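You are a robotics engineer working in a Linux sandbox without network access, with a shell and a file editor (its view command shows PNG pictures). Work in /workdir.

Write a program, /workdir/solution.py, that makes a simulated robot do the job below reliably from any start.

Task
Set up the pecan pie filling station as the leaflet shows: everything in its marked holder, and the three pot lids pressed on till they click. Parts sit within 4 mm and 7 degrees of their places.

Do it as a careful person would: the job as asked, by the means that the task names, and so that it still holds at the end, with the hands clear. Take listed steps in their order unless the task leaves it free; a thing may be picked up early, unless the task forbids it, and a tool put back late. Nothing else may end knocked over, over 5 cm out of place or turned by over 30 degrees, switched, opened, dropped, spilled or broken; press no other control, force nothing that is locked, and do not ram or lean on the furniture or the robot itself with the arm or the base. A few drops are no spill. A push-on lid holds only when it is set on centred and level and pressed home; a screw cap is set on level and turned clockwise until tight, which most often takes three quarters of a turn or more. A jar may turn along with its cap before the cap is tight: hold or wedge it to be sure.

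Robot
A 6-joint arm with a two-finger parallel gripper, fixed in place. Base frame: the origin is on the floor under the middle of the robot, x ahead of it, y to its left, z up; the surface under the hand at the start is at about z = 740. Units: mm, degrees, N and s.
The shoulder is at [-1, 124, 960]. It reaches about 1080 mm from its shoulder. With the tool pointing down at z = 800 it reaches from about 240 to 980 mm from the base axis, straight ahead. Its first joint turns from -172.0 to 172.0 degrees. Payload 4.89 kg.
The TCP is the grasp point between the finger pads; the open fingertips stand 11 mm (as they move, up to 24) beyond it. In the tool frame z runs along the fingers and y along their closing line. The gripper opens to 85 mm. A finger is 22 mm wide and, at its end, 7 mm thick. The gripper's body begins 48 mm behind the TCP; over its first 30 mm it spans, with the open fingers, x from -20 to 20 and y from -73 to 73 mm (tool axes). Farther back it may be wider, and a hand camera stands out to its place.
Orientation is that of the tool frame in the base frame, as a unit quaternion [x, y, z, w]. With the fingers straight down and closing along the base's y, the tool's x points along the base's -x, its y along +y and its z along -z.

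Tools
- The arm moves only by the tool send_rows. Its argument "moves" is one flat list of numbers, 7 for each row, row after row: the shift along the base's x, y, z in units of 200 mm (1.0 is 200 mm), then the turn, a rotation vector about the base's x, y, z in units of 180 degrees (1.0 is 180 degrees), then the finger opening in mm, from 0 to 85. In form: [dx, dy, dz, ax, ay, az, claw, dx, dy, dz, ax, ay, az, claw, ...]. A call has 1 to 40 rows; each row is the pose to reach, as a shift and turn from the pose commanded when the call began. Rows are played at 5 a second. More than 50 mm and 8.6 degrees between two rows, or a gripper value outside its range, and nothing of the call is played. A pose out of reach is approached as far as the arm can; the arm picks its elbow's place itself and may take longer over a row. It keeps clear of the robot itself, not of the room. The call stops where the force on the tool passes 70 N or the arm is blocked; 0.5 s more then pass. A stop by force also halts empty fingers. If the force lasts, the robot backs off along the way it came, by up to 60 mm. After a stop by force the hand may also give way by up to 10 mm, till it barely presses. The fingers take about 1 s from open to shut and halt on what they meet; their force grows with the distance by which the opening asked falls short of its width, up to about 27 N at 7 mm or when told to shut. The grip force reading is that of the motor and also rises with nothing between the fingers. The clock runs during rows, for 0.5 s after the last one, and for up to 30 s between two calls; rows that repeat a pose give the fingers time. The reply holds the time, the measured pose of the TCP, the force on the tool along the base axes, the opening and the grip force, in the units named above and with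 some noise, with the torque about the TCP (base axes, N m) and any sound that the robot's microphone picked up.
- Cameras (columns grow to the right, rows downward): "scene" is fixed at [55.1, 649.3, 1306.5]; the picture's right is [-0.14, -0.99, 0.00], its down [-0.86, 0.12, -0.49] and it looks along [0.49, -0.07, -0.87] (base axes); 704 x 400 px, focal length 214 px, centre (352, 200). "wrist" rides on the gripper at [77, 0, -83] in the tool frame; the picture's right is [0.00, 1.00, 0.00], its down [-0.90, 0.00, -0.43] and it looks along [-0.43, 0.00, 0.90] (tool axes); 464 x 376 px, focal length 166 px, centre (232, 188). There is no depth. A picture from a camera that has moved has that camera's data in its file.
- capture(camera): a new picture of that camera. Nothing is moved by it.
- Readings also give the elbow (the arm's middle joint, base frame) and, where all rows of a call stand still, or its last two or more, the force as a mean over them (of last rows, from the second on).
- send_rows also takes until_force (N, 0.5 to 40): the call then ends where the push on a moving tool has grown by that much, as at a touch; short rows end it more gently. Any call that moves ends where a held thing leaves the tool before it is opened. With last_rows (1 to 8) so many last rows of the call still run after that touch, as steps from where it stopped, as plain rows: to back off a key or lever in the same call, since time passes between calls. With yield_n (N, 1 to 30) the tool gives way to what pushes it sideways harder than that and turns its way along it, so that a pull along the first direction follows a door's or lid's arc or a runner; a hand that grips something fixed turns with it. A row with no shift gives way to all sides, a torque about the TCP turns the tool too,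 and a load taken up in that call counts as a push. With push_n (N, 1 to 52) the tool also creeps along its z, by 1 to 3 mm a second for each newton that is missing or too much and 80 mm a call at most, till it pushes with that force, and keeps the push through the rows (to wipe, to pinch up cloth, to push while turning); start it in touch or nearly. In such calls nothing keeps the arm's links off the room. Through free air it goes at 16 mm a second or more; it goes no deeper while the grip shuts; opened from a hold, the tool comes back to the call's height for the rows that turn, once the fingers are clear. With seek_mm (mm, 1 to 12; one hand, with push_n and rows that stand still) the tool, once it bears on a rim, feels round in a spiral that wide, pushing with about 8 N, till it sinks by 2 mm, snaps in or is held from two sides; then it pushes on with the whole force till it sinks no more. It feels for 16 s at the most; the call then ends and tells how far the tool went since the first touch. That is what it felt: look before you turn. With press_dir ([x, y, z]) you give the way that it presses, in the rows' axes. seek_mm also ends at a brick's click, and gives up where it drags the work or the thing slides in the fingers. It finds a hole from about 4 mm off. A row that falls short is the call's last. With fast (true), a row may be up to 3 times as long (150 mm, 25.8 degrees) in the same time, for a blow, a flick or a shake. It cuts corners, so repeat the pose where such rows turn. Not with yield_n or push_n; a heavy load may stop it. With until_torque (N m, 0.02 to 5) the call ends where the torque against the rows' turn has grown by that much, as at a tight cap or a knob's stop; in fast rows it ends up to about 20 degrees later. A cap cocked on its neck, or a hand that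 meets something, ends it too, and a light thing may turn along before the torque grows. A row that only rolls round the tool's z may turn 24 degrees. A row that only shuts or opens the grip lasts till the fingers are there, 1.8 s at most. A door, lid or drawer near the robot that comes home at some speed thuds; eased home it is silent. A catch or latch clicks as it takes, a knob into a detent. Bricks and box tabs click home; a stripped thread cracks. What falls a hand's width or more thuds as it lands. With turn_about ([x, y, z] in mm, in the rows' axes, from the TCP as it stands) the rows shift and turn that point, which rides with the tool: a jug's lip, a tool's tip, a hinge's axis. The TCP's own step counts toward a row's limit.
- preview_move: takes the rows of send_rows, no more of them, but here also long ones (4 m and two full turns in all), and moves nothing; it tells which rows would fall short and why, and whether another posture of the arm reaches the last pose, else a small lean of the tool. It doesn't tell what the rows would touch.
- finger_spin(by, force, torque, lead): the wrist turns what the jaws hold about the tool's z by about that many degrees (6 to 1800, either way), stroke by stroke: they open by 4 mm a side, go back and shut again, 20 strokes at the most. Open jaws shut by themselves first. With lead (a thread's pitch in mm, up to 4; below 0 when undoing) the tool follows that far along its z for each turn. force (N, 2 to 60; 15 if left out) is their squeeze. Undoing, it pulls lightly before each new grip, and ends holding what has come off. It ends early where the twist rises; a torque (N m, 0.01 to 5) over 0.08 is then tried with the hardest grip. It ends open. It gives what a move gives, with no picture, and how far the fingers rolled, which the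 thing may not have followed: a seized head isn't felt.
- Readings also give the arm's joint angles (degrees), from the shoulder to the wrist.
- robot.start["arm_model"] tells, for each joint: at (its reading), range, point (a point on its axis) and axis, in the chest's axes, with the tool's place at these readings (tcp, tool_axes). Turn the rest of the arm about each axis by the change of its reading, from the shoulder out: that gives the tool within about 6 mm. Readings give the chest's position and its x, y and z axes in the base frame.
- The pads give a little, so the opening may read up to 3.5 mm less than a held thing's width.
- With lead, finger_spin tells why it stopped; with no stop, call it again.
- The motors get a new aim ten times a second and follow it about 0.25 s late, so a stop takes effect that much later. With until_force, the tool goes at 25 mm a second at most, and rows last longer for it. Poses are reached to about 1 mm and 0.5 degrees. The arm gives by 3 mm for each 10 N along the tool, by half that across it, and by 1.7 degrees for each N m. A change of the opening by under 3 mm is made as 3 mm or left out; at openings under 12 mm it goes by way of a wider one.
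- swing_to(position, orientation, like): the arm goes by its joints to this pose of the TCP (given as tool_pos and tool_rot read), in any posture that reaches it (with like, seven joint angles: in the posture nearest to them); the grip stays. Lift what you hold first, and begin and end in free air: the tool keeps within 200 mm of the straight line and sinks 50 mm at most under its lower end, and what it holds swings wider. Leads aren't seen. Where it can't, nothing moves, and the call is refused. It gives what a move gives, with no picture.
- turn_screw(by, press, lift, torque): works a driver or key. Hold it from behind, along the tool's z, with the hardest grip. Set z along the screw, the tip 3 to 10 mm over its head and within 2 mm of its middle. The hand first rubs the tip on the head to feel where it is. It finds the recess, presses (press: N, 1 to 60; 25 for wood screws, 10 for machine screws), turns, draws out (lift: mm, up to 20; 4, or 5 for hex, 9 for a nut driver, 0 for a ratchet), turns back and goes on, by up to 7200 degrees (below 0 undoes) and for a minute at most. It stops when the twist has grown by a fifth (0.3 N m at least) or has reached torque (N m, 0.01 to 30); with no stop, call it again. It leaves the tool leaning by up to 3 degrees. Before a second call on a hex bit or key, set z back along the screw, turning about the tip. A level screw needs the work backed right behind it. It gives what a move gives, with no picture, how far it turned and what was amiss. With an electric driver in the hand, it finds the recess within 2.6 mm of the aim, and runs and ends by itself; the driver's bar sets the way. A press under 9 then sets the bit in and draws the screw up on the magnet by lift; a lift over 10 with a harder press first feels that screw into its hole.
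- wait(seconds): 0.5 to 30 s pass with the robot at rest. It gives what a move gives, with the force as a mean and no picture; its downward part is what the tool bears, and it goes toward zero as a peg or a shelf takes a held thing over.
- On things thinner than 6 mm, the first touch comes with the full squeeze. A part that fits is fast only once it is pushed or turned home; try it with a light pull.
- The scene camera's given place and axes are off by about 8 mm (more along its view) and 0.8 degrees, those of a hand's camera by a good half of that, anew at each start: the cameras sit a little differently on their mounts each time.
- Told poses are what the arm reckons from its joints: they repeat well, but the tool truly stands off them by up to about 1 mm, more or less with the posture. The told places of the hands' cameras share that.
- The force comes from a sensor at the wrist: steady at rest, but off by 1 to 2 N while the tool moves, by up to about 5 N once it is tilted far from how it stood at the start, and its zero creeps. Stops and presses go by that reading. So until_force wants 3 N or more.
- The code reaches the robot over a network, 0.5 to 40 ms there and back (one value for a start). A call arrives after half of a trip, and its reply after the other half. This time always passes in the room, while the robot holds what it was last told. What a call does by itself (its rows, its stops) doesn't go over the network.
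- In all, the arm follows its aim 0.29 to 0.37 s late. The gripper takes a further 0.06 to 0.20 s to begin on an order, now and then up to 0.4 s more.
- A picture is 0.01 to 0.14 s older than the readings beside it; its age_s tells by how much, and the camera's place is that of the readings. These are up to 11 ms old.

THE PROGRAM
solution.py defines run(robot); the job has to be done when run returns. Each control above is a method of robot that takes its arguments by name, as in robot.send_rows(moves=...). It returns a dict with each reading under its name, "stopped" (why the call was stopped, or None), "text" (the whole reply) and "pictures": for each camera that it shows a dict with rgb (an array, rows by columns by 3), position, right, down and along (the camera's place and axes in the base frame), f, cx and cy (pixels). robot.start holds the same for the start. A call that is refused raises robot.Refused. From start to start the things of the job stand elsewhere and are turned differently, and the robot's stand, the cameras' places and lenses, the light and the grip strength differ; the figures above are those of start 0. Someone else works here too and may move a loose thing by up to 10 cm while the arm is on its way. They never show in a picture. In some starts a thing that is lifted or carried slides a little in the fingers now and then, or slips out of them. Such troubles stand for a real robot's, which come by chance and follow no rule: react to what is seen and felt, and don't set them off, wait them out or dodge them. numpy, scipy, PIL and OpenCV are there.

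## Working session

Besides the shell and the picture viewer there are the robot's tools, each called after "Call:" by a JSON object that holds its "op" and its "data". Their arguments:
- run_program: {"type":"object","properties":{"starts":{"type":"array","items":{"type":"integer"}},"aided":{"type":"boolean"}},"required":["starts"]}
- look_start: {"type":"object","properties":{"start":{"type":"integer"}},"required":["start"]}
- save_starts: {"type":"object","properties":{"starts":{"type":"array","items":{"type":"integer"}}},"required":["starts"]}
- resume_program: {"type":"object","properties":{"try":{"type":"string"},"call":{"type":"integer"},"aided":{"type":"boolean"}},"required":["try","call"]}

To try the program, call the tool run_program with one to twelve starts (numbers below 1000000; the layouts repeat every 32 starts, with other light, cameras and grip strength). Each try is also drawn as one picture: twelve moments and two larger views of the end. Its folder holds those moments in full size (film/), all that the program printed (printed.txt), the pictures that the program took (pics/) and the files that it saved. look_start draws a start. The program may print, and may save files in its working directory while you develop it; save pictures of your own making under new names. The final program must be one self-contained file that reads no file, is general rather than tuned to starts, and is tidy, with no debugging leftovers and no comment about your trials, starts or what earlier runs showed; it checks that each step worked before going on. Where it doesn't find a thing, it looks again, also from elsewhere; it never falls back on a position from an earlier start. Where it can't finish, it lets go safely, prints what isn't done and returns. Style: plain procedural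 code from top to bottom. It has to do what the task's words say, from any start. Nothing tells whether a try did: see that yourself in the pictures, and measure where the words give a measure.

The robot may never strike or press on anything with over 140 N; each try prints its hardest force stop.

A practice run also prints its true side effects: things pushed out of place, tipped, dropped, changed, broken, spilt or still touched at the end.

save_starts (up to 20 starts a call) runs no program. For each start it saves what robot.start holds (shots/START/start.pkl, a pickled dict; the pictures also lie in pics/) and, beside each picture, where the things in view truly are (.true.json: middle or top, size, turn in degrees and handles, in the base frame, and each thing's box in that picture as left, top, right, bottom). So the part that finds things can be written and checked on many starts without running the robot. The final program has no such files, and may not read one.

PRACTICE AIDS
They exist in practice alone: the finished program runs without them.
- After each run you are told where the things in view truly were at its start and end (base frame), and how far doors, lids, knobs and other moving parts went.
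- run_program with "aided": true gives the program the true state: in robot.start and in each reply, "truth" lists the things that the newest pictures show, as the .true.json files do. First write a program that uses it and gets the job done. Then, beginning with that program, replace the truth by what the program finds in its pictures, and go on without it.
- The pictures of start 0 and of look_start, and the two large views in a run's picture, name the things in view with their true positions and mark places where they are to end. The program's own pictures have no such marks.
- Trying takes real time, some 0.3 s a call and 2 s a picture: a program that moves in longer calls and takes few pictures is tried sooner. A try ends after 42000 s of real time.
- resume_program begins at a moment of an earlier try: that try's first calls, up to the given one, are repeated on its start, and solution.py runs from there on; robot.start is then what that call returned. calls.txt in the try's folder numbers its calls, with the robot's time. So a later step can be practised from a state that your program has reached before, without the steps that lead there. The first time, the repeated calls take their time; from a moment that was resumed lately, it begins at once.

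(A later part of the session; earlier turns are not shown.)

```bash
cd /workdir; cat src/3_camera.py src/4_find.py
```

```text
# ---------------------------------------------------------------- the wrist camera

def take_view():
    picture = state.robot.capture(camera='wrist')['pictures']['wrist']
    return new_view(picture, state.tool, state.reply['opening'])


def new_view(picture, tool, opening):
    """A picture with its camera's data, its colours for finding edges, and its tints against the table's wood."""
    rgb = picture['rgb'].astype(np.float32)
    logs = np.log(cv2.GaussianBlur(rgb, (0, 0), 0.6) + 12)
    tints = np.dstack([logs.mean(2), logs[..., 0] - logs[..., 1], logs[..., 2] - logs[..., 1]])
    wood = (np.abs(tints - [5.1, 0.2, -0.33]) < [0.6, 0.13, 0.2]).all(2)
    if wood.mean() > 0.03:
        state.wood = np.median(tints[wood], axis=0)
    frame = np.column_stack([picture[name] for name in ('right', 'down', 'along')])
    return Record(lab=cv2.cvtColor(rgb / 255, cv2.COLOR_RGB2Lab) * np.float32([0.45, 1, 1]),
                  tints=(tints - state.wood).astype(np.float32), maps={}, tool=tool, opening=opening,
                  pos=np.array(picture['position'], float), rot=Rotation.from_matrix(frame).as_matrix(),
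                  f=picture['f'], centre=np.array([picture['cx'], picture['cy']]) - 0.5)


def camera(view):
    """Where the camera truly was: its told pose, corrected by the fitted mount."""
    return (view.pos + view.rot @ state.mount[:3],
            view.rot @ Rotation.from_rotvec(np.radians(state.mount[3:])).as_matrix())


def project(view, points):
    eye, rot = camera(view)
    seen = (points - eye) @ rot
    return seen[..., :2] / np.maximum(seen[..., 2:], 0.01) * view.f + view.centre


def pixels(image, places):
    """The image's values at these places, which may lie between pixels; nothing outside it."""
    places = np.clip(places, -9, 9999).astype(np.float32)
    return cv2.remap(image, places[..., 0], places[..., 1], cv2.INTER_LINEAR)


def behind_hand(view, points, margin):
    pos, rot = view.tool
    eye = (camera(view)[0] - pos) @ rot
    rays = (points - pos) @ rot - eye
    hidden = np.zeros(len(points), bool)
    for low, high, _ in hand_boxes(view.opening)[:-2]:
        a, b = (np.array(low) - margin - eye) / (rays + 1e-9), (np.array(high) + margin - eye) / (rays + 1e-9)
        hidden |= np.maximum(np.minimum(a, b).max(1), 0) < np.minimum(np.maximum(a, b).min(1), 1)
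    return hidden


def in_sight(view, points, thing, itself=None):
    """Which points of a thing the camera sees: in the picture, and behind neither the hand nor any thing."""
    places = project(view, points)
    seen = (places > 4).all(1) & (places < 2 * view.centre - 4).all(1) & ~behind_hand(view, points, 1.5)
    steps = np.r_[np.arange(1.5, 40, 1.5), np.arange(40, 200, 6)]
    rays = camera(view)[0] - points[seen]
    along = points[seen, None] + np.minimum(steps, np.linalg.norm(rays, axis=1)[:, None])[..., None] * unit(rays)[:, None]
    rest = [one for one in others(thing, itself) if one is not state.held or np.allclose(view.tool[0], state.tool[0])]
    seen[seen] = (distance(along, [thing], 1).min(1) > -0.7) & (distance(along[:, 3:], rest, 1).min(1) > 0)
    return seen


def viewpoints(target, reach, yaw, slope):
    """Poses that look at a point, the ones nearest to the wanted yaw and slope first."""
    options = []
    for swerve in range(-180, 180, 20):
        for steep in (25, 35, 45, 55, 65, 77, 88):
            for farther in (1.0, 1.25, 1.6):
                rot = pointing_down(yaw + swerve, 77 - steep)
                eye = target + reach * farther * (UP * np.sin(np.radians(steep))
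                                                  - heading(yaw + swerve) * np.cos(np.radians(steep)))
                cost = abs(swerve) / 30 + abs(steep - slope) / 10 + 5 * (farther - 1)
                options.append((cost, eye - rot @ CAMERA, rot))
    return [option[1:] for option in sorted(options, key=lambda option: option[0])]


def look(target, reach, yaw, slope, lowest=TABLE + 40, subject=None):
    """Takes a picture of a point from about that distance, direction and slope, with nothing before the subject."""
    poses = [pose for pose in viewpoints(target, reach, yaw, slope) if lowest < pose[0][2] < 1160]
    if subject:
        eyes = np.array([pos + rot @ CAMERA for pos, rot in poses])
        sights = np.linspace(target + 30 * unit(eyes - target), eyes, 16)
        poses = [pose for pose, gap in zip(poses, distance(sights, others(subject), 20).min(0)) if gap > 10]
    for first in range(0, len(poses), 20):
        batch = poses[first:first + 20]
        for pose, gap in zip(batch, clearance(batch, 85, others(state.held), load_points())):
            way = route(pose, 85) if gap > 16 else None
            if way:
                move(way, state.opening if state.held else 85)
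                return take_view()
    raise Trouble('there is no place to look from')


# ---------------------------------------------------------------- fitting a model to the edges in pictures

FAINT = {None: 0.0, 'wire': 0.0, 'clear': 0.3, 'sugar': 0.3, 'pecans': 0.3, 'chocolate': 0.3}


def slab_outline(part, eye, step):
    """Rows of a point, the edge's direction and its weight, along the top face's sides that turn from the eye."""
    rows = []
    for across, along in ((0, 1), (1, 0)):
        for side in (-1, 1):
            middle, way = part.at + side * part.half[across] * part.rot[:, across], part.rot[:, along]
            if part.colour and side * unit(eye - middle) @ part.rot[:, across] < 0.1:
                rows += [np.r_[middle + run * way, way, 1] for run in np.arange(5 - part.half[along],
                                                                                part.half[along] - 5, 2 * step)]
    return rows


def round_outline(part, eye, step):
    """Such rows for a round part: where its surface turns from the eye, and where it changes colour."""
    eye = eye - part.at
    away, side = np.hypot(*eye[:2]) + 1e-6, np.arctan2(eye[1], eye[0])
    r, z = part.profile.T
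    dr, dz = np.diff(r), np.diff(z)
    offset = r[:-1] * dz + dr * (eye[2] - z[:-1])
    weights = [FAINT.get(colour, 1.0) for colour in part.colours]
    rows = []
    for i, colour in enumerate(part.colours):
        if weights[i] and abs(offset[i]) < abs(dz[i]) * away:
            count = int(np.hypot(dr[i], dz[i]) / step) + 1
            angles = side + np.repeat([-1, 1], count) * np.arccos(offset[i] / dz[i] / away)
            points = on_profile(part, i + np.tile(np.arange(count) + 0.5, 2) / count, angles)
            ways = unit(np.column_stack([dr[i] * np.cos(angles), dr[i] * np.sin(angles), np.full(2 * count, dz[i])]))
            rows.append(np.column_stack([points, ways, np.full(2 * count, weights[i])]))
        if r[i] > 1 and max(weights[i - 1], weights[i]):
            angles = np.arange(0, 2 * np.pi, step / r[i])
            before, after = (dz[k] * away * np.cos(angles) > offset[k] for k in (i - 1, i))
            angles = side + angles[(before != after) | (before & (colour != part.colours[i - 1]))]
            rows.append(np.column_stack([on_profile(part, np.full(len(angles), i), angles), -np.sin(angles),
                                         np.cos(angles), 0 * angles, 0 * angles + max(weights[i - 1], weights[i])]))
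    return rows


def outline(thing, view, itself=None):
    """The points where a thing should show an edge, the edges' normals in the picture, and their weights."""
    eye = (camera(view)[0] - thing.pos) @ thing.rot
    rows = [np.zeros((0, 7))]
    for part in MODELS[thing.kind]:
        step = 2 * np.linalg.norm(eye - part.middle) / view.f
        rows += (slab_outline if part.profile is None else round_outline)(part, eye, step)
    rows = np.vstack(rows)
    sideways = np.linalg.norm(np.cross(rows[:, 3:6], unit(rows[:, :3] - eye)), axis=1)
    points = thing.pos + rows[:, :3] @ thing.rot.T
    keep = in_sight(view, points, thing, itself) & (sideways > 0.2)
    points, ways = points[keep], rows[keep, 3:6] @ thing.rot.T
    normals = unit(project(view, points + 0.1 * ways) - project(view, points)) @ [[0, 1], [-1, 0]]
    return points, normals, (rows[:, 6] * sideways)[keep]


def edge_offsets(view, places, normals, width):
    """How far along each normal the strongest edge lies, and whether there is one."""
    steps = np.arange(-width - 1, width + 1.01, 0.25)
    across = places[:, None] + steps[:, None] * normals[:, None]
    values = sum(pixels(view.lab, across + k * (normals @ [[0, 1], [-1, 0]])[:, None]) for k in (-1, 0, 1)) / 3
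    strength = 4 * np.linalg.norm(gaussian_filter1d(values, 2.2, axis=1, order=1), axis=2)
    peaks = (strength[:, 4:-4] >= strength[:, 3:-5]) & (strength[:, 4:-4] > strength[:, 5:-3])
    merit = peaks * strength[:, 4:-4] * (1 - 0.5 * (steps[4:-4] / width) ** 2)
    rows, best = np.arange(len(places)), merit.argmax(1) + 4
    a, b, c = (strength[rows, best + k] for k in (-1, 0, 1))
    return steps[best] + np.clip((a - c) / (2 * (a - 2 * b + c) - 1e-9), -1, 1) / 4, merit.max(1) > 1.3


def fit(thing, views, freedom, widths=(4, 2.5, 1.5, 1.5), frame=np.eye(3), pivot=None, mount=(0, 0), itself=None):
    """Moves a thing, and if asked the camera's mount, till its outline lies on the edges in the views.

    Freedom is how far it may be expected to shift along and turn about the frame's axes. Returns the share of the
    outline that found an edge, and the length of outline in sight."""
    spread = np.r_[freedom, np.repeat(mount, 3)].astype(float)
    gone = np.zeros(12)
    for width in widths:
        centre = middle_of(thing) if pivot is None else pivot
        slopes, offsets, weights, total = [np.zeros((0, 12))], [[]], [[]], 1e-6
        for view in views:
            points, normals, weight = outline(thing, view, itself)
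            if len(points) < 6:
                continue
            places = project(view, points)
            offset, found = edge_offsets(view, places, normals, width)
            eye, rot = camera(view)
            pull = np.column_stack([normals * view.f, -(normals * (places - view.centre)).sum(1)]) @ rot.T
            depth = (points - eye) @ rot[:, 2]
            coarse = np.maximum(1, 0.8 * view.f / depth)
            pull /= (depth * coarse)[:, None]
            slopes.append(np.hstack([pull @ frame, np.radians(np.cross(points - centre, pull)) @ frame,
                                     -pull @ view.rot, -np.radians(np.cross(points - eye, pull)) @ rot]))
            offsets.append(offset / coarse)
            weights.append(weight * found)
            total += weight.sum()
        slopes, offsets, weights = np.vstack(slopes) * spread, np.concatenate(offsets), np.concatenate(weights)
        change = np.zeros(12)
        for scale in (width, width / 2, width / 3, width / 4, width / 4):
            trust = weights / (1 + ((offsets - slopes @ change) / scale) ** 2)
            change = np.linalg.solve(slopes.T @ (slopes * trust[:, None]) + np.eye(12), slopes.T @ (trust * offsets) - gone)
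        gone += change
        left = np.abs(offsets - slopes @ change)
        share, error = weights[left < 0.7].sum() / total, weights @ np.minimum(left, 0.7) / (weights.sum() + 1e-6)
        change *= spread
        spin = Rotation.from_rotvec(frame @ np.radians(change[3:6])).as_matrix()
        thing.pos, thing.rot = centre + spin @ (thing.pos - centre) + frame @ change[:3], spin @ thing.rot
        state.mount = state.mount + change[6:]
    return share, total, error


# ---------------------------------------------------------------- finding a model by its colours

# Log brightness, red against green and blue against green, each relative to the wood; then how far they may stray.
COLOURS = {'wood': (0.0, 0.0, 0.0, 0.55, 0.07, 0.12), 'plain': (0.05, -0.01, 0.0, 0.5, 0.08, 0.1),
           'white': (0.3, -0.16, 0.22, 0.35, 0.08, 0.11),
           'paper': (0.1, -0.13, 0.19, 0.35, 0.07, 0.09), 'pulp': (-0.08, -0.125, 0.19, 0.35, 0.06, 0.08),
           'steel': (-0.1, -0.17, 0.28, 0.6, 0.07, 0.09), 'wire': (-0.15, -0.09, 0.14, 0.45, 0.07, 0.11),
           'grey': (-0.45, -0.15, 0.25, 0.4, 0.07, 0.1), 'black': (-1.05, -0.11, 0.22, 0.65, 0.11, 0.14),
           'red': (-0.3, 0.62, 0.17, 0.5, 0.28, 0.18), 'orange': (-0.65, 0.34, -0.15, 0.45, 0.16, 0.22),
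           'yellow': (-0.5, 0.07, -0.7, 0.5, 0.15, 0.4), 'green': (-0.7, -0.42, -0.07, 0.5, 0.22, 0.22),
           'blue': (-0.7, -0.33, 0.58, 0.5, 0.19, 0.22), 'brown': (-1.0, 0.0, 0.15, 0.5, 0.1, 0.12),
           'shell': (-0.15, 0.16, -0.12, 0.45, 0.09, 0.14), 'amber': (-0.55, 0.33, -0.33, 0.5, 0.16, 0.22),
           'syrup': (-1.0, 0.07, 0.04, 0.5, 0.13, 0.2), 'cream': (0.0, -0.02, 0.04, 0.35, 0.11, 0.17),
           'cap': (0.3, -0.16, 0.22, 0.35, 0.09, 0.12), 'sugar': (0.0, 0.05, -0.12, 0.25, 0.07, 0.1),
           'pecans': (-0.7, 0.3, 0.0, 0.45, 0.17, 0.18), 'chocolate': (-0.95, 0.07, 0.18, 0.5, 0.13, 0.15)}
SUNLIT = {'wood': [(0.27, -0.1, 0.05, 0.2, 0.1, 0.12), (0.45, -0.19, 0.22, 0.12, 0.08, 0.15)],
          'shell': [(0.12, 0.09, -0.1, 0.15, 0.07, 0.12)], 'red': [(0.0, 0.36, 0.22, 0.3, 0.17, 0.13)]}

# For each kind: its telling colour, the step of the search, and the tilts at which it can rest.
SEARCH = {'tray': ('white', 14, (0,)), 'leaflet': ('paper', 20, (0,)), 'flat': ('pulp', 10, (0,)),
          'bowl': ('steel', 12, (0,)), 'egg': ('shell', 8, (98, 0)), 'whisk': ('black', 7, (86,)),
          'syrup': ('cap', 7, (0, 90)), 'bourbon': ('black', 7, (0, 90)), 'lid': ('red', 8, (0,)),
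          'sugar': ('yellow', 8, (0, 90)), 'pecans': ('green', 8, (0, 90)), 'chocolate': ('blue', 8, (0, 90))}


def colour_map(view, colour):
    """How much each pixel looks like a colour, and beside that whether the hand leaves it free."""
    if not view.maps:
        eye, rot = camera(view)
        height, width = view.tints.shape[:2]
        grid = np.stack(np.meshgrid(np.arange(1.5, width, 4), np.arange(1.5, height, 4)), -1)
        rays = np.dstack([(grid - view.centre) / view.f, np.ones(grid.shape[:2])]).reshape(-1, 3) @ rot.T
        free = ~behind_hand(view, eye + 400 * rays, 3).reshape(grid.shape[:2])
        view.maps['free'] = cv2.resize(np.float32(free), (width, height))
    if colour not in view.maps:
        shades = np.float32([COLOURS[colour]] + SUNLIT.get(colour, []))
        stray = np.min([(((view.tints - shade[:3]) / shade[3:]) ** 2).sum(2) for shade in shades], axis=0)
        view.maps[colour] = np.dstack([view.maps['free'] / (1 + stray ** 2), view.maps['free']])
    return view.maps[colour]


def patches(thing):
    """For each colour, points of a thing that have it, with their normals; 'wood' is the table round it."""
    found = {}
    for part in MODELS[thing.kind]:
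        if part.profile is None:
            if not part.colour:
                continue
            grid = np.array([(x, y, 0) for x in (-0.94, -0.5, 0, 0.5, 0.94) for y in (-0.9, -0.3, 0.3, 0.9)])
            points = part.at + grid * part.half @ part.rot.T
            found.setdefault(part.colour, []).append(np.hstack([points, np.tile(part.rot[:, 2], (len(grid), 1))]))
            continue
        for i, (colour, (dr, dz)) in enumerate(zip(part.colours, np.diff(part.profile, axis=0))):
            if colour in COLOURS and np.hypot(dr, dz) > (2 if thing.kind == 'egg' else 3.5):
                count = 4 if thing.kind == 'egg' else 6 if thing.kind in FIXTURES else 24 if thing.kind == 'bowl' else 12
                angles = 2 * np.pi * (np.arange(count) + i / 2) / count
                normals = unit(np.column_stack([dz * np.cos(angles), dz * np.sin(angles), np.full(count, -dr)]))
                inset = min(0.3, 4 / np.hypot(dr, dz))
                points = on_profile(part, i + np.resize([inset, 1 - inset, inset, 0.5], count), angles)
                found.setdefault(colour, []).append(np.hstack([points, normals]))
    found = {colour: np.vstack(rows) for colour, rows in found.items()}
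    found = {colour: (thing.pos + rows[:, :3] @ thing.rot.T, rows[:, 3:] @ thing.rot.T) for colour, rows in found.items()}
    fixture = thing.kind in FIXTURES
    body = np.vstack([points for points, _ in found.values()]) if fixture else skin(thing)
    low, high = body.min(0) - (26 if fixture else 14), body.max(0) + (26 if fixture else 14)
    ways = np.array([heading(angle) for angle in range(0, 360, 15 if fixture else 30)])
    edge = np.clip(1.6 * ways, -1, 1) if fixture or tilt_of(thing) > 1 else ways
    found['wood'] = (low + high + edge * (high - low)) / 2 * [1, 1, 0] + TABLE * UP, unit(UP + ways * min(1, (body[:, 2].max() - TABLE) / 80) ** 2)
    return {colour: (points[normals[:, 2] > -0.4], normals[normals[:, 2] > -0.4])
            for colour, (points, normals) in found.items()}


def colour_share(colour, points, normals, views):
    """For each row of points, how much of what the views see of them has the colour."""
    sums = np.tile([0.002, 0.03], (len(points), 1)) * points.shape[1]
    for first in range(0, len(points), 4000):
        rows = slice(first, first + 4000)
        for view in views:
            facing = np.einsum('ijk,ijk->ij', normals[rows], unit(camera(view)[0] - points[rows]))
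            values = pixels(colour_map(view, colour), project(view, points[rows]))
            sums[rows] += np.einsum('ij,ijk->ik', np.maximum(facing - 0.1, 0), values)
    return sums[:, 0] / sums[:, 1]


def colour_scores(groups, spots, views):
    """How well the views bear out the patches when they are put at each spot (x, y, yaw)."""
    cos, sin = np.cos(np.radians(spots[:, 2:])), np.sin(np.radians(spots[:, 2:]))
    shares = {}
    for colour, pair in groups.items():
        points, normals = (np.dstack([cos * v[:, 0] - sin * v[:, 1], sin * v[:, 0] + cos * v[:, 1], 0 * cos + v[:, 2]])
                           for v in pair)
        points[..., :2] += spots[:, None, :2]
        shares[colour] = colour_share(colour, points, normals, views)
    wood = 0.25 + 0.75 * shares.pop('wood', 1.0)
    return wood * np.exp(np.log(0.03 + np.array(list(shares.values()))).mean(0))


def find_table(views):
    """The outline of the table top, from where the views show wood at its height."""
    lines = np.arange(-1300.0, 1300, 10)
    grid = np.stack(np.meshgrid(lines, lines, [TABLE]), -1).reshape(-1, 1, 3)
    wood = colour_share('plain', grid, 0 * grid + UP, views).reshape(len(lines), -1) > 0.4
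    wood = cv2.morphologyEx(np.uint8(wood), cv2.MORPH_OPEN, np.ones((3, 3)))
    _, labels, sizes, _ = cv2.connectedComponentsWithStats(cv2.dilate(wood, np.ones((7, 7))))
    if len(sizes) < 2:
        return None
    top = (labels == 1 + sizes[1:, 4].argmax()) & (wood > 0)
    corners = cv2.boxPoints(cv2.minAreaRect(np.float32(grid.reshape(len(lines), -1, 3)[top][:, :2])))
    return cv2.convexHull(corners)[:, 0].astype(float)


def inside_table(points):
    """How far points lie within the table's outline."""
    sides = unit(np.roll(state.table, -1, axis=0) - state.table)
    offsets = points[..., None, :2] - state.table
    return (sides[:, 0] * offsets[..., 1] - sides[:, 1] * offsets[..., 0]).min(-1)


def guesses(kind, tilt, floor, views, around, radius):
    """Yields poses of a kind that rests at this tilt and height, the likeliest by colour first, with their scores."""
    key, step, _ = SEARCH[kind]
    model = new_thing(kind, UP * floor, turn([0, 1, 0], tilt))
    if kind not in FIXTURES:
        model.pos[2] += floor - skin(model)[:, 2].min()
    symmetric = tilt == 0 and kind not in FIXTURES
    model.pos[:2] -= patches(model)[key][0].mean(0)[:2] * (not symmetric)
    groups = patches(model)
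    rough = {colour: groups[colour] for colour in (key, 'wood')} if kind in FIXTURES else groups

    lines = np.arange(-radius, radius + 1, step)
    spots = np.stack(np.meshgrid(around[0] + lines, around[1] + lines, [0]), -1).reshape(-1, 3)
    spots = spots[(np.hypot(*(spots[:, :2] - around[:2]).T) <= radius) & (inside_table(spots) > -25)]
    spots = spots[distance(spots + (floor + 6) * UP, [one for one in state.things if one.kind != 'flat'], 1) > 0]
    core = np.array([heading(angle) for angle in range(0, 360, 90)]) * (30 if kind in FIXTURES else step)
    core = {key: groups[key] if symmetric else (core + groups[key][0][:, 2].mean() * UP, 0 * core + UP)}
    spots = spots[colour_scores(core, spots, views) > 0.13]
    spots = np.vstack([spots + [0, 0, yaw] for yaw in range(0, 360, 360 if symmetric else 45 if kind == 'egg' else 15)])
    scores = colour_scores(rough, spots, views)

    fine = np.stack(np.meshgrid(range(-2, 3), range(-2, 3), [0] if symmetric else range(-2, 3)), -1).reshape(-1, 3)
    rounds = [(rough, 0.4, 4), (groups, 0.35, 1.5), (groups, 0.12, 0.6)]
    while scores.max(initial=0) > 0.1:
        spot, score = spots[scores.argmax()], scores.max()
        alike = (np.abs(wrap(spots[:, 2] - spot[2])) < 100) | (kind in ('egg', 'flat'))
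        scores[(np.hypot(*(spots - spot)[:, :2].T) < 4 * step) & alike] = 0
        for used, along, round_ in rounds:
            near = spot + fine * [along * step, along * step, round_]
            spot = near[colour_scores(used, near, views).argmax()]
        spin = turn(UP, spot[2])
        yield score, new_thing(kind, spin @ model.pos + [spot[0], spot[1], 0], spin @ model.rot)


def settle(thing, views, widths=(4, 3, 2, 1.5, 1.5)):
    """Fits a thing that rests on the table; an egg may stand in the flat or lie and point any way."""
    if thing.kind != 'egg':
        upright = tilt_of(thing) < 1 and thing.kind not in FIXTURES
        return fit(thing, views, [5, 5, 0, 0, 0, 0 if upright else 5], widths)
    tries = []
    yaw, standing = bearing(thing.rot[:, 2]), [(0, 0), (0, 180)] if middle_of(thing)[2] > TABLE + 25 else []
    for angle, tilt in [(angle, 98) for angle in range(0, 360, 60)] + standing:
        trial = new_thing('egg', thing.pos, turn(UP, yaw + angle) @ turn([0, 1, 0], tilt))
        trial.pos += middle_of(thing) - middle_of(trial)
        tries.append((fit(trial, views, [4, 4, 2.5, 12, 12, 20], widths, itself=thing), trial))
    result, best = max(tries, key=lambda one: one[0][0] - one[0][2])
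    thing.pos, thing.rot = best.pos, best.rot
    return result


def search(kind, views, around, radius, count=1, fallen=False):
    """Up to so many things of a kind that the views show and that are not known yet, the surest first."""
    tilts = SEARCH[kind][2] if fallen or kind == 'egg' else SEARCH[kind][2][:1]
    floors = (TRAY_TOP,) if kind == 'tray' else (TABLE, TRAY_TOP + 6) if fallen else (TABLE,)
    found, rated = [], []
    for tilt, floor in product(tilts, floors):
        floor += 3.5 * (kind == 'egg' and tilt == 0)
        for score, thing in islice(guesses(kind, tilt, floor, views, around, radius), 30):
            if len(found) == count and found[-1].merit > 1.1 * score:
                break
            if overlaps(thing, state.things):
                continue
            share, length, error = settle(thing, views)
            if floor > TRAY_TOP and kind != 'egg':
                share, length, error = fit(thing, views, [5, 5, 5, 8, 8, 8])
            colour = colour_scores(patches(thing), np.zeros((1, 3)), views)[0]
            thing.merit = colour ** 0.5 * share * (1.2 - error) * min(1, length / 30)
            rated.append(thing)
            found = []
            for one in sorted(rated, key=lambda one: -one.merit):
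                if one.merit > 0.15 and len(found) < count and not overlaps(one, state.things + found):
                    found.append(one)
    return found


def overlaps(thing, things):
    """Whether a thing would lie deep inside any of these."""
    if thing.kind in FIXTURES:
        points = patches(thing)[SEARCH[thing.kind][0]][0]
        return distance(points, [one for one in things if one.kind in FIXTURES], 20).min() < 8
    return distance(np.vstack([skin(thing), middle_of(thing)]), things, 1).min() < -7
```

```bash
cd /workdir; cat src/5_handle.py src/6_run.py
```

```text
# ---------------------------------------------------------------- keeping track of the things

COUNTS = {'leaflet': 1, 'bowl': 1, 'lid': 3, 'chocolate': 1, 'pecans': 1, 'sugar': 1, 'syrup': 1, 'bourbon': 1,
          'whisk': 1, 'flat': 1, 'egg': 3}


def outward(point):
    return bearing(point - AXIS)


def copy_of(thing):
    return new_thing(thing.kind, thing.pos, thing.rot)


def lacking(kind):
    return COUNTS[kind] - sum(thing.kind == kind for thing in state.things)


def find_tray():
    """Looks over the table from high up, in one direction after another, till the tray is seen."""
    for direction, away in ((25, 600), (60, 600), (-15, 600), (40, 750), (0, 750), (100, 600), (-55, 600)):
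        middle = np.r_[AXIS[:2], TABLE] + away * heading(direction)
        view = look(middle, 500, direction, 77, TABLE + 340)
        state.table = find_table([view])
        found = search('tray', [view], middle, 650) if state.table is not None else []
        if found:
            state.tray = found[0]
            state.things.append(state.tray)
            return view
    raise Trouble('the tray was not found')


def round_tray(x, y):
    """A point of the table, x to the right of the tray's middle and y behind it, and the bearing of y."""
    back = state.tray.rot[:, 1] * np.sign(state.tray.rot[:, 1] @ (state.tray.pos - AXIS))
    return np.r_[state.tray.pos[:2], TABLE] + x * np.cross(back, UP) + y * back, bearing(back)


def look_round_tray(stations, reach, lowest):
    views = []
    for x, y, swerve, slope in stations:
        target, yaw = round_tray(x, y)
        views.append(look(target, reach, yaw + swerve, slope, lowest))
    return views


def calibrate(views):
    """Fits the tray and the camera's mount together."""
    share = fit(state.tray, views, [5, 5, 0.2, 0, 0, 2], (6, 4, 3, 2, 1.5, 1.5), mount=(6, 1))[0]
    if share < 0.5:
        raise Trouble('the pictures of the tray do not agree')


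def take_stock():
    """Finds the tray, calibrates the camera on it and finds everything else."""
    shift(UP * max(0.0, TABLE + 360 - state.aim[0][2]), 45)
    views = [find_tray()]
    views += look_round_tray([(450, 100, 0, 65), (400, -120, -60, 77), (170, -100, 50, 77), (-170, -100, -50, 77),
                              (-420, -150, 60, 77), (-400, 50, 0, 65)], 430, TABLE + 310)
    calibrate(views)
    state.table = find_table(views)
    for kind, count in COUNTS.items():
        state.things += search(kind, views, state.tray.pos, 800, count)
    lowest = TABLE + (310 if lacking('leaflet') else 190)
    views += look_round_tray([(-40, -20, 80, 65), (0, -20, 0, 45), (40, -20, -80, 65), (0, -40, 0, 88)], 300, lowest)
    calibrate(views)
    for thing in others(state.tray):
        settle(thing, views, (2, 1.5))
    if any(lacking(kind) for kind in COUNTS):
        search_table()


def search_table():
    """Looks over the whole table again, from closer by, for whatever is not known."""
    for swerve in (-40, 40):
        views = look_round_tray([(x, y, swerve * np.sign(y), 70) for x, y in
                                 ((-500, -180), (-450, 120), (-200, -180), (0, 40), (250, -180), (300, 150),
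                                  (550, 100), (520, -180))], 330, TABLE + (310 if lacking('leaflet') else 210))
        for kind in COUNTS:
            if lacking(kind):
                state.things += search(kind, views, state.tray.pos, 850, lacking(kind), kind not in FIXTURES)
        if not any(lacking(kind) for kind in COUNTS if kind != 'flat'):
            return


def find_again(thing):
    """Forgets where a thing was and looks for it round there, then on the whole table."""
    state.things = others(thing)
    around = np.r_[middle_of(thing)[:2], TABLE]
    shift(UP * np.clip(TABLE + 210 - state.aim[0][2], 0, 80))
    views = [look(around, 310, outward(around) + swerve, slope, TABLE + 200)
             for swerve, slope in ((0, 55), (60, 70), (-60, 70))]
    for one in others(state.tray):
        if not one.place and not in_place(one, views):
            state.things = others(one)
            state.things += search(one.kind, views, one.pos, 200, 1, one.kind not in FIXTURES)
    state.things += search(thing.kind, views, around, 260, 1, True)
    if any(lacking(kind) for kind in COUNTS if kind not in FIXTURES):
        search_table()


def in_place(thing, views):
    """False if the views have a thing's place well in sight and do not show it there."""
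    trial = copy_of(thing)
    share, length, _ = fit(trial, views, [1.5, 1.5, 0.5, 0, 0, 0], (2, 1.5), itself=thing)
    return length < 40 or share > 0.3


def line_up(view):
    """Shifts a view till it agrees with the tray, which takes out the arm's own error in that posture."""
    tray = copy_of(state.tray)
    fit(tray, [view], [0.5, 0.5, 0.5, 0, 0, 0], (3, 2, 1.5), itself=state.tray)
    view.pos = view.pos + state.tray.pos - tray.pos


def look_closely(thing):
    """Fits a thing in full from low views on several sides. Returns the share of its outline that was found."""
    middle, reach = middle_of(thing), 115 + 1.3 * MODELS[thing.kind][0].span
    sides = [(outward(middle) - 45, 45), (outward(middle) + 45, 35)]
    if tilt_of(thing) > 45:
        across = outward(middle) + (bearing(thing.rot[:, 2]) - outward(middle) + 180) % 180 - 90
        sides = [(across + 50 * np.sign(wrap(outward(middle) - across)), 65), (across, 35)]
    elif thing.kind == 'egg':
        sides = [(outward(middle) + swerve, 25) for swerve in (-90, -30, 30, 90)]
    views = [look(middle, 135 if thing.kind == 'egg' else reach, yaw, slope, subject=thing) for yaw, slope in sides]
    if thing.place:
        for view in views:
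            line_up(view)
    elif thing.kind == 'egg':
        settle(thing, views, (6, 4, 2.5, 1.5))
    return fit(thing, views, [4, 4, 3, 8, 8, 8], (5, 3, 2, 1.5, 1.5))[0]


# ---------------------------------------------------------------- choosing how to grip

def grip(height, width, depth, pitch=0, side=0.0, spin=0, cost=0.0):
    """A pose of the tool in a thing's axes, with the point at this height so deep between the fingertips."""
    rot = pointing_down(0, pitch) @ turn(UP, spin)
    return Record(pos=UP * height - rot @ [side, 0, fingertip(width) - depth], rot=rot, width=width, cost=cost)


def leaning(height, width, depth, pitches):
    return [grip(height, width, depth, pitch, cost=abs(pitch) / 3) for pitch in pitches]


GRIPS = {
    'bowl': [Record(pos=np.array([0, 81.5, 76]), rot=turn([1, 0, 0], -13) @ pointing_down(yaw), width=4.3, cost=0)
             for yaw in (0, 180)],
    'egg': [grip(25, 42.5, 8.5)] + [grip(25, 42.5, 7, pitch, 4.5 * np.sign(pitch), cost=2 + abs(pitch - 42) / 30)
                                    for pitch in (20, 35, 43, 50, 58, -35, -45, -55, -63)],
    'syrup': leaning(126, 23.6, 17, (0, 15, -15, 30)) + leaning(68, 48, 13, (45, -45, 55, -55)),
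    'bourbon': leaning(103, 23, 17, (0, 15, -15, 30)) + leaning(52, 33.5, 9, (45, -45, 55, -55)),
    'lid': [grip(8, 58.3, 6)] + [grip(9.5, 58.3, 4.5, pitch, cost=8) for pitch in (14, -14)],
    'whisk': [grip(height, 21, 9, pitch, cost=abs(pitch - 58) / 5 + abs(height - 75) / 10)
              for height in (62, 75) for pitch in (56, 62, 68)]}
GRIPS.update({kind: leaning(58, 53.6, 12, (0, 15, -15, 30, 45, -45, 55, -55)) for kind in ('sugar', 'pecans', 'chocolate')})

# Grips across or along a lying egg, good only for taking it out of a tight spot.
FREEING = [grip(25 + 3 * abs(np.sin(np.radians(spin))), np.hypot(42.5 * np.cos(np.radians(spin)), 57 * np.sin(np.radians(spin))),
                7, pitch, spin=spin, cost=4 * abs(np.sin(np.radians(spin))))
           for pitch in (60, 80, 100, 120) for spin in range(-180, 180, 30)]


def tool_poses(pos, rot, held):
    """The tool's poses for one grip, all round a thing's axis."""
    base = axes(rot[:, 2], -UP if between(rot[:, 2], UP) > 20 else heading(0))
    poses = [(pos + r @ held.pos, r @ held.rot) for r in (base @ turn(UP, roll) for roll in range(0, 360, 15))]
    return [pose for pose in poses if between(pose[1][:, 2], -UP) < 70]


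def roominess(poses, opening, things):
    """A score for each pose by the room at it and on the ways in and out; very low where there is none."""
    loose = [thing for thing in things if thing is not state.tray]
    gaps = np.full((2, len(poses)), 12.0)
    for back, up in ((0, 0), (20, 0), (45, 0), (75, 0), (0, 25), (0, 60)):
        able = np.flatnonzero(gaps.min(0) > -1)
        moved = [(poses[i][0] - back * poses[i][1][:, 2] + up * UP, poses[i][1]) for i in able]
        for row, group in zip(gaps, (loose, [state.tray])):
            row[able] = np.minimum(row[able], clearance(moved, opening, group, limit=12))
    scores = 6 * np.sqrt(np.maximum(gaps[0], 0)) + 2 * np.clip(gaps[1], -1, 4)
    rolls = np.array([abs(posture(*pose)[0]) if gap > -1 else 0 for pose, gap in zip(poses, gaps.min(0))])
    return np.where(gaps.min(0) > -1, scores - np.maximum(rolls - 120, 0) / 6, -999)


def best_setting(thing, seat, held, coming):
    """The score and the pose of the best way to set a thing on a seat, turning little from the pose it comes from."""
    poses = tool_poses(seat.pos, seat.rot, held)
    scores = roominess(poses, release_opening(held), others(thing, seat.on))
    scores -= [between(rot[:, 0], coming[:, 0]) / 60 + between(rot[:, 2], -UP) / 30 for _, rot in poses]
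    return (scores.max(), poses[scores.argmax()]) if poses else (-999, None)


def release_opening(held):
    return held.width + (9 if held.width > 10 else 24)


def plan(thing, seat, grips):
    """The best grip that can both take a thing and set it on the seat, with the pose and opening to take it."""
    best = None
    for held in grips:
        poses = tool_poses(thing.pos, thing.rot, held)
        options = []
        for gap, cost in ((15, 0), (8, 5)) if held.width > 10 else ((32, 0),):
            scores = roominess(poses, held.width + gap, others(thing)) - cost
            options += [(score - between(pose[1][:, 0], state.aim[1][:, 0]) / 60 - abs(pose[1][2, 1]) * 12, pose, gap)
                        for score, pose in zip(scores, poses) if score > -99]
        if options:
            score, pose, gap = max(options, key=lambda option: option[0])
            if best is None or score - held.cost + 29 > best.score:
                score += best_setting(thing, seat, held, pose[1])[0] - held.cost
                if score > -99 and (best is None or score > best.score):
                    best = Record(score=score, grip=held, pose=pose, opening=held.width + gap)
    return best


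def spare_seats(thing, around):
    """Yields free places on the table near a point, where a thing can rest for a while."""
    lines = np.arange(-450.0, 451, 30)
    spots = np.stack(np.meshgrid(around[0] + lines, around[1] + lines, [TABLE]), -1).reshape(-1, 3)
    room = np.minimum(distance(spots + 10 * UP, others(thing), 150), inside_table(spots)) - MODELS[thing.kind][0].span
    away = np.hypot(*(spots - AXIS)[:, :2].T)
    scores = np.minimum(room, 70) - np.hypot(*(spots - around)[:, :2].T) / 10
    scores[(room < 25) | (away < 380) | (away > 880)] = -999
    tilt = max(SEARCH[thing.kind][2]) if thing.kind in ('egg', 'whisk') or tilt_of(thing) > 45 else 0
    while scores.max() > -999:
        spot = spots[scores.argmax()]
        scores[np.hypot(*(spots - spot)[:, :2].T) < 70] = -999
        for swerve in (180, 120, 240) if tilt else (0,):
            trial = new_thing(thing.kind, spot, turn(UP, outward(spot) + swerve) @ turn([0, 1, 0], tilt))
            trial.pos += np.r_[(spot - middle_of(trial))[:2], TABLE - skin(trial)[:, 2].min()]
            if min(distance(skin(trial), others(thing), 30).min(), inside_table(skin(trial)).min()) > 20:
                yield Record(pos=trial.pos, rot=trial.rot, rim=0.0, on=None, place=None)


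def seat_of(place):
    """Where a thing belongs: in a holder of the tray or, for a lid, on the pot in it."""
    if place in HOLDERS:
        holder = HOLDERS[place]
        return Record(pos=state.tray.pos + state.tray.rot @ holder.at, rot=np.eye(3), rim=holder.profile[:, 1].max(),
                      on=None, place=place)
    below = placed(place.split()[0])
    if below is None:
        raise Trouble('its pot is not in place')
    return Record(pos=below.pos + 76 * below.rot[:, 2], rot=np.eye(3), rim=8.0, on=below, place=place)


def placed(place):
    return next((thing for thing in state.things if thing.place == place), None)


# ---------------------------------------------------------------- taking a thing and setting it down

def creep(by, force):
    """Moves slowly till the tool is pushed back. Returns whether it was."""
    stopped = play(line(state.aim, (state.aim[0] + by, state.aim[1]), step=3), until_force=force)
    if stopped and 'as was asked' not in stopped:
        raise Trouble('the arm was stopped: ' + stopped)
    return bool(stopped)


def ease_to(pos, rot):
    move(line(state.aim, (pos, rot), step=15, angle=5))


def centre_on(foot):
    """Brings the held thing's foot right over a point. The joints go in steps, so it is tried at several yaws."""
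    pos, rot = state.aim[1] @ state.in_hand[0], state.aim[1]
    for count, yaw in enumerate((0, 0.3, -0.3, 0.6, -0.6, 0.9, -0.9, 1.2, -1.2, 1.5, -1.5)):
        ease_to(foot - turn(UP, yaw) @ pos, turn(UP, yaw) @ rot)
        if np.hypot(*(state.held.pos - foot)[:2]) < 0.25 + 0.025 * count:
            return


def still_there(thing, view):
    """Whether a view from just above shows a thing where it is thought to be; takes over a small shift."""
    tries = []
    for start in [0 * UP] + [away * heading(angle) for away in (7, 15) for angle in range(0, 360, 45)]:
        trial = new_thing(thing.kind, thing.pos + start, thing.rot)
        tries.append((fit(trial, [view], [2, 2, 0, 0, 0, 0], (6, 4, 2.5, 1.5), itself=thing)[0], trial.pos))
        if tries[0][0] > 0.65:
            break
    share, pos = max(tries, key=lambda one: one[0])
    if share < 0.4 or np.linalg.norm(pos - thing.pos) > 5:
        return False
    thing.pos = pos
    return True


def pick_up(thing, way):
    """Grips a thing as planned. Returns False if it was not there."""
    pos, rot = way.pose
    tips = pos + (fingertip(way.opening) * rot[:, 2] + 11 * np.outer([-1, 1], rot[:, 0]))
    top = skin(thing)[:, 2].max() if thing.kind != 'whisk' else pos[2]
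    back = np.clip((top + 12 - tips[:, 2].min()) / -rot[2, 2], 30, 75)
    travel((pos - back * rot[:, 2], rot), way.opening)
    before = thing.pos
    if not still_there(thing, take_view()):
        return False
    pos = pos + thing.pos - before
    ease_to(pos - back * rot[:, 2], rot)
    if creep(back * rot[:, 2], 6):
        shift(-np.linalg.norm(state.aim[0] - pos + back * rot[:, 2]) * rot[:, 2])
        return False
    set_fingers(way.grip.width - 5 if thing.kind == 'egg' else 0)
    if abs(state.reply['opening'] - way.grip.width) > (2.2 if thing.kind == 'bowl' else 3.3):
        set_fingers(way.opening)
        shift(-back * rot[:, 2])
        return False
    pos, rot = state.tool
    between_fingers = (thing.pos - pos) @ rot
    if thing.kind != 'bowl':
        between_fingers[1] = -(way.grip.pos @ way.grip.rot)[1]
    state.held, state.in_hand, state.width = thing, (between_fingers, rot.T @ thing.rot), state.reply['opening']
    thing.place = None
    shift(UP * 25, 9)
    return True


def held_grip():
    """The grip as it truly is."""
    pos, rot = state.in_hand
    return Record(pos=-pos @ rot, rot=rot.T, width=state.width)


def look_in_hand(view):
    """Fits the held thing, which may have slid between the pads."""
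    thing, (pos, rot) = state.held, state.tool
    freedom = {'bowl': [2, 1, 2, 5, 3, 1], 'egg': [2, 0, 2, 0.5, 0.5, 0.5]}.get(thing.kind, [2, 0, 2, 0.3, 2, 0.3])
    tries = []
    for slide in (0, 5, 10, 16):
        trial = new_thing(thing.kind, thing.pos - slide * UP, thing.rot)
        share = fit(trial, [view], freedom, (8, 5, 3, 2.5, 2), rot, pos + 12 * rot[:, 2], itself=thing)[0]
        tries.append((share - 0.15 * bool(tries), trial))
        if tries[0][0] > 0.7:
            break
    share, trial = max(tries, key=lambda one: one[0])
    if share > 0.3:
        thing.pos, thing.rot = trial.pos, trial.rot
        state.in_hand = (thing.pos - pos) @ rot, rot.T @ thing.rot
    return share


def seen_seat(seat, view):
    """The seat's middle as this view has it, which takes out the arm's own error in this posture."""
    if not seat.place:
        return seat.pos
    tray = copy_of(state.tray)
    share, length, _ = fit(tray, [view], [0.15, 0.15, 0.08, 0, 0, 0], (4, 2.5, 1.5), itself=state.tray)
    if length > 200 and share < 0.3:
        raise Trouble('the tray is not where it was')
    return seat.pos + tray.pos - state.tray.pos


def set_down(seat):
    """Carries the held thing over its seat, lines it up by a picture and lowers it till it stands."""
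    thing = state.held
    for attempt in range(4):
        if attempt == 0 or between(thing.rot[:, 2], seat.rot[:, 2]) > 8:
            score, pose = best_setting(thing, seat, held_grip(), state.aim[1])
            if score < -99:
                raise Trouble('there is no room for the hand at its place')
            travel((pose[0] + UP * (seat.rim + 14), pose[1]))
        view = take_view()
        look_in_hand(view)
        if between(thing.rot[:, 2], seat.rot[:, 2]) > 8:
            continue
        foot = seen_seat(seat, view)
        righting = swing(thing.rot[:, 2], seat.rot[:, 2])
        pos, rot = foot + righting @ (state.tool[0] - thing.pos), righting @ state.tool[1]
        ease_to(pos + UP * (seat.rim + 5), rot)
        touched = creep(-UP * (seat.rim + 11), 3.5 if thing.kind == 'egg' else 5)
        above = state.tool[0][2] - pos[2]
        if touched and above < max(3.0, min(seat.rim - 3, 6)):
            if thing.kind == 'egg' and seat.place and state.lift:
                height = thing.pos[2] + 0.5
                ease_to(pos + UP * (above + 1.5), rot)
                centre_on(np.r_[foot[:2], height])
            return
        shift(UP * (seat.rim + 14 - above), 9)
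    raise Trouble('it does not go into its place')


def let_go():
    """Opens the fingers and draws them back off the thing."""
    thing, held = state.held, held_grip()
    state.held = None
    set_fingers(release_opening(held))
    ways = [-60 * state.aim[1][:, 2], 60 * UP]
    gaps = [clearance(line(state.aim, (state.aim[0] + way, state.aim[1]), step=10), state.opening, others(thing)).min()
            for way in ways]
    shift(ways[int(gaps[0] < min(0, gaps[1]))], 12)


def press_lid(lid):
    """Presses on a lid with the fingertips, harder and harder, till it snaps on."""
    poses = [(lid.pos + UP * (17 + fingertip(24)), pointing_down(yaw)) for yaw in range(0, 360, 15)]
    scores = roominess(poses, 24, others(lid)) - [between(rot[:, 0], state.aim[1][:, 0]) / 20 for _, rot in poses]
    pos, rot = poses[scores.argmax()]
    travel((pos + 20 * UP, rot), 24)
    ease_to(pos, rot)
    unloaded = state.reply['wrist_force'][2]
    while not state.clicks and state.reply['wrist_force'][2] - unloaded < 52 and pos[2] - state.aim[0][2] < 36:
        shift(-3 * UP, 0.8)
    play(line(state.aim, (pos, rot), step=6))
    shift(15 * UP)
    return state.clicks > 0


# ---------------------------------------------------------------- the job

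STEPS = [('bowl', 'bowl'), ('egg', 'egg 3'), ('egg', 'egg 2'), ('egg', 'egg 1'), ('syrup', 'syrup'),
         ('bourbon', 'bourbon'), ('sugar', 'sugar'), ('pecans', 'pecans'), ('chocolate', 'chocolate'),
         ('lid', 'sugar lid'), ('lid', 'pecans lid'), ('lid', 'chocolate lid'), ('whisk', 'whisk')]


def sits_well(thing):
    """Measures a thing in its place from two sides."""
    seat = seat_of(thing.place)
    share = look_closely(thing)
    if share < 0.3:
        find_again(thing)
        return False
    off = middle_of(thing) - seat.pos - UP * MODELS[thing.kind][0].middle[2]
    print(f'{thing.place}: {np.hypot(*off[:2]):.1f} mm aside, {off[2]:.1f} mm high, {tilt_of(thing):.1f} degrees')
    return np.linalg.norm(off) < 3.5 and tilt_of(thing) < 5.8


def choose(kind, place):
    """The thing to go in a place next, and how to take it there or else to a free spot."""
    seat = seat_of(place)
    things = [thing for thing in state.things if thing.kind == kind and thing.place == place]
    things = things or [thing for thing in state.things if thing.kind == kind and not thing.place]
    if not things:
        search_table()
        raise Trouble('it was not found')
    things.sort(key=lambda thing: -distance(skin(thing), others(thing), 40).min())
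    return things[0], seat


def try_step(kind, place):
    thing, seat = choose(kind, place)
    if not thing.place and (kind in ('egg', 'whisk') or tilt_of(thing) > 3) and look_closely(thing) < 0.4:
        find_again(thing)
        return False
    way = plan(thing, seat, GRIPS[kind])
    if way is None:
        for seat in islice(spare_seats(thing, thing.pos), 12):
            state.things = others(thing)
            onward = plan(new_thing(kind, seat.pos, seat.rot), seat_of(place), GRIPS[kind])
            state.things.append(thing)
            way = onward and plan(thing, seat, FREEING if kind == 'egg' else GRIPS[kind])
            if way:
                break
        else:
            raise Trouble('there is no way to grip it')
    if not pick_up(thing, way):
        find_again(thing)
        return False
    state.clicks = 0
    set_down(seat)
    let_go()
    thing.place = seat.place
    if not thing.place:
        return False
    if kind == 'lid' and not press_lid(thing):
        return False
    return sits_well(thing)


def recover():
    """After a mishap: sets down what is still held, or looks for what was lost."""
    thing = state.held
    if thing is None:
        return
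    if state.reply['opening'] < state.width - 2.5:
        state.held = None
        find_again(thing)
        return
    for seat in islice(spare_seats(thing, thing.pos), 6):
        if best_setting(thing, seat, held_grip(), state.aim[1])[0] > -99:
            set_down(seat)
            let_go()
            return


def run(robot):
    state.robot, state.hands, state.things, state.held = robot, {}, [], None
    state.mount, state.wood, state.opening, state.clicks = np.zeros(6), np.array([5.1, 0.2, -0.33]), 85, 0
    note(robot.start)
    state.aim = state.tool
    take_stock()
    undone = []
    for kind, place in STEPS:
        for attempt in range(8):
            try:
                recover()
                if try_step(kind, place):
                    break
            except Trouble as trouble:
                print(f'{place}: {trouble}')
        else:
            undone.append(place)
    shift(UP * 60)
    print('not done: ' + ', '.join(undone) if undone else 'done')
```

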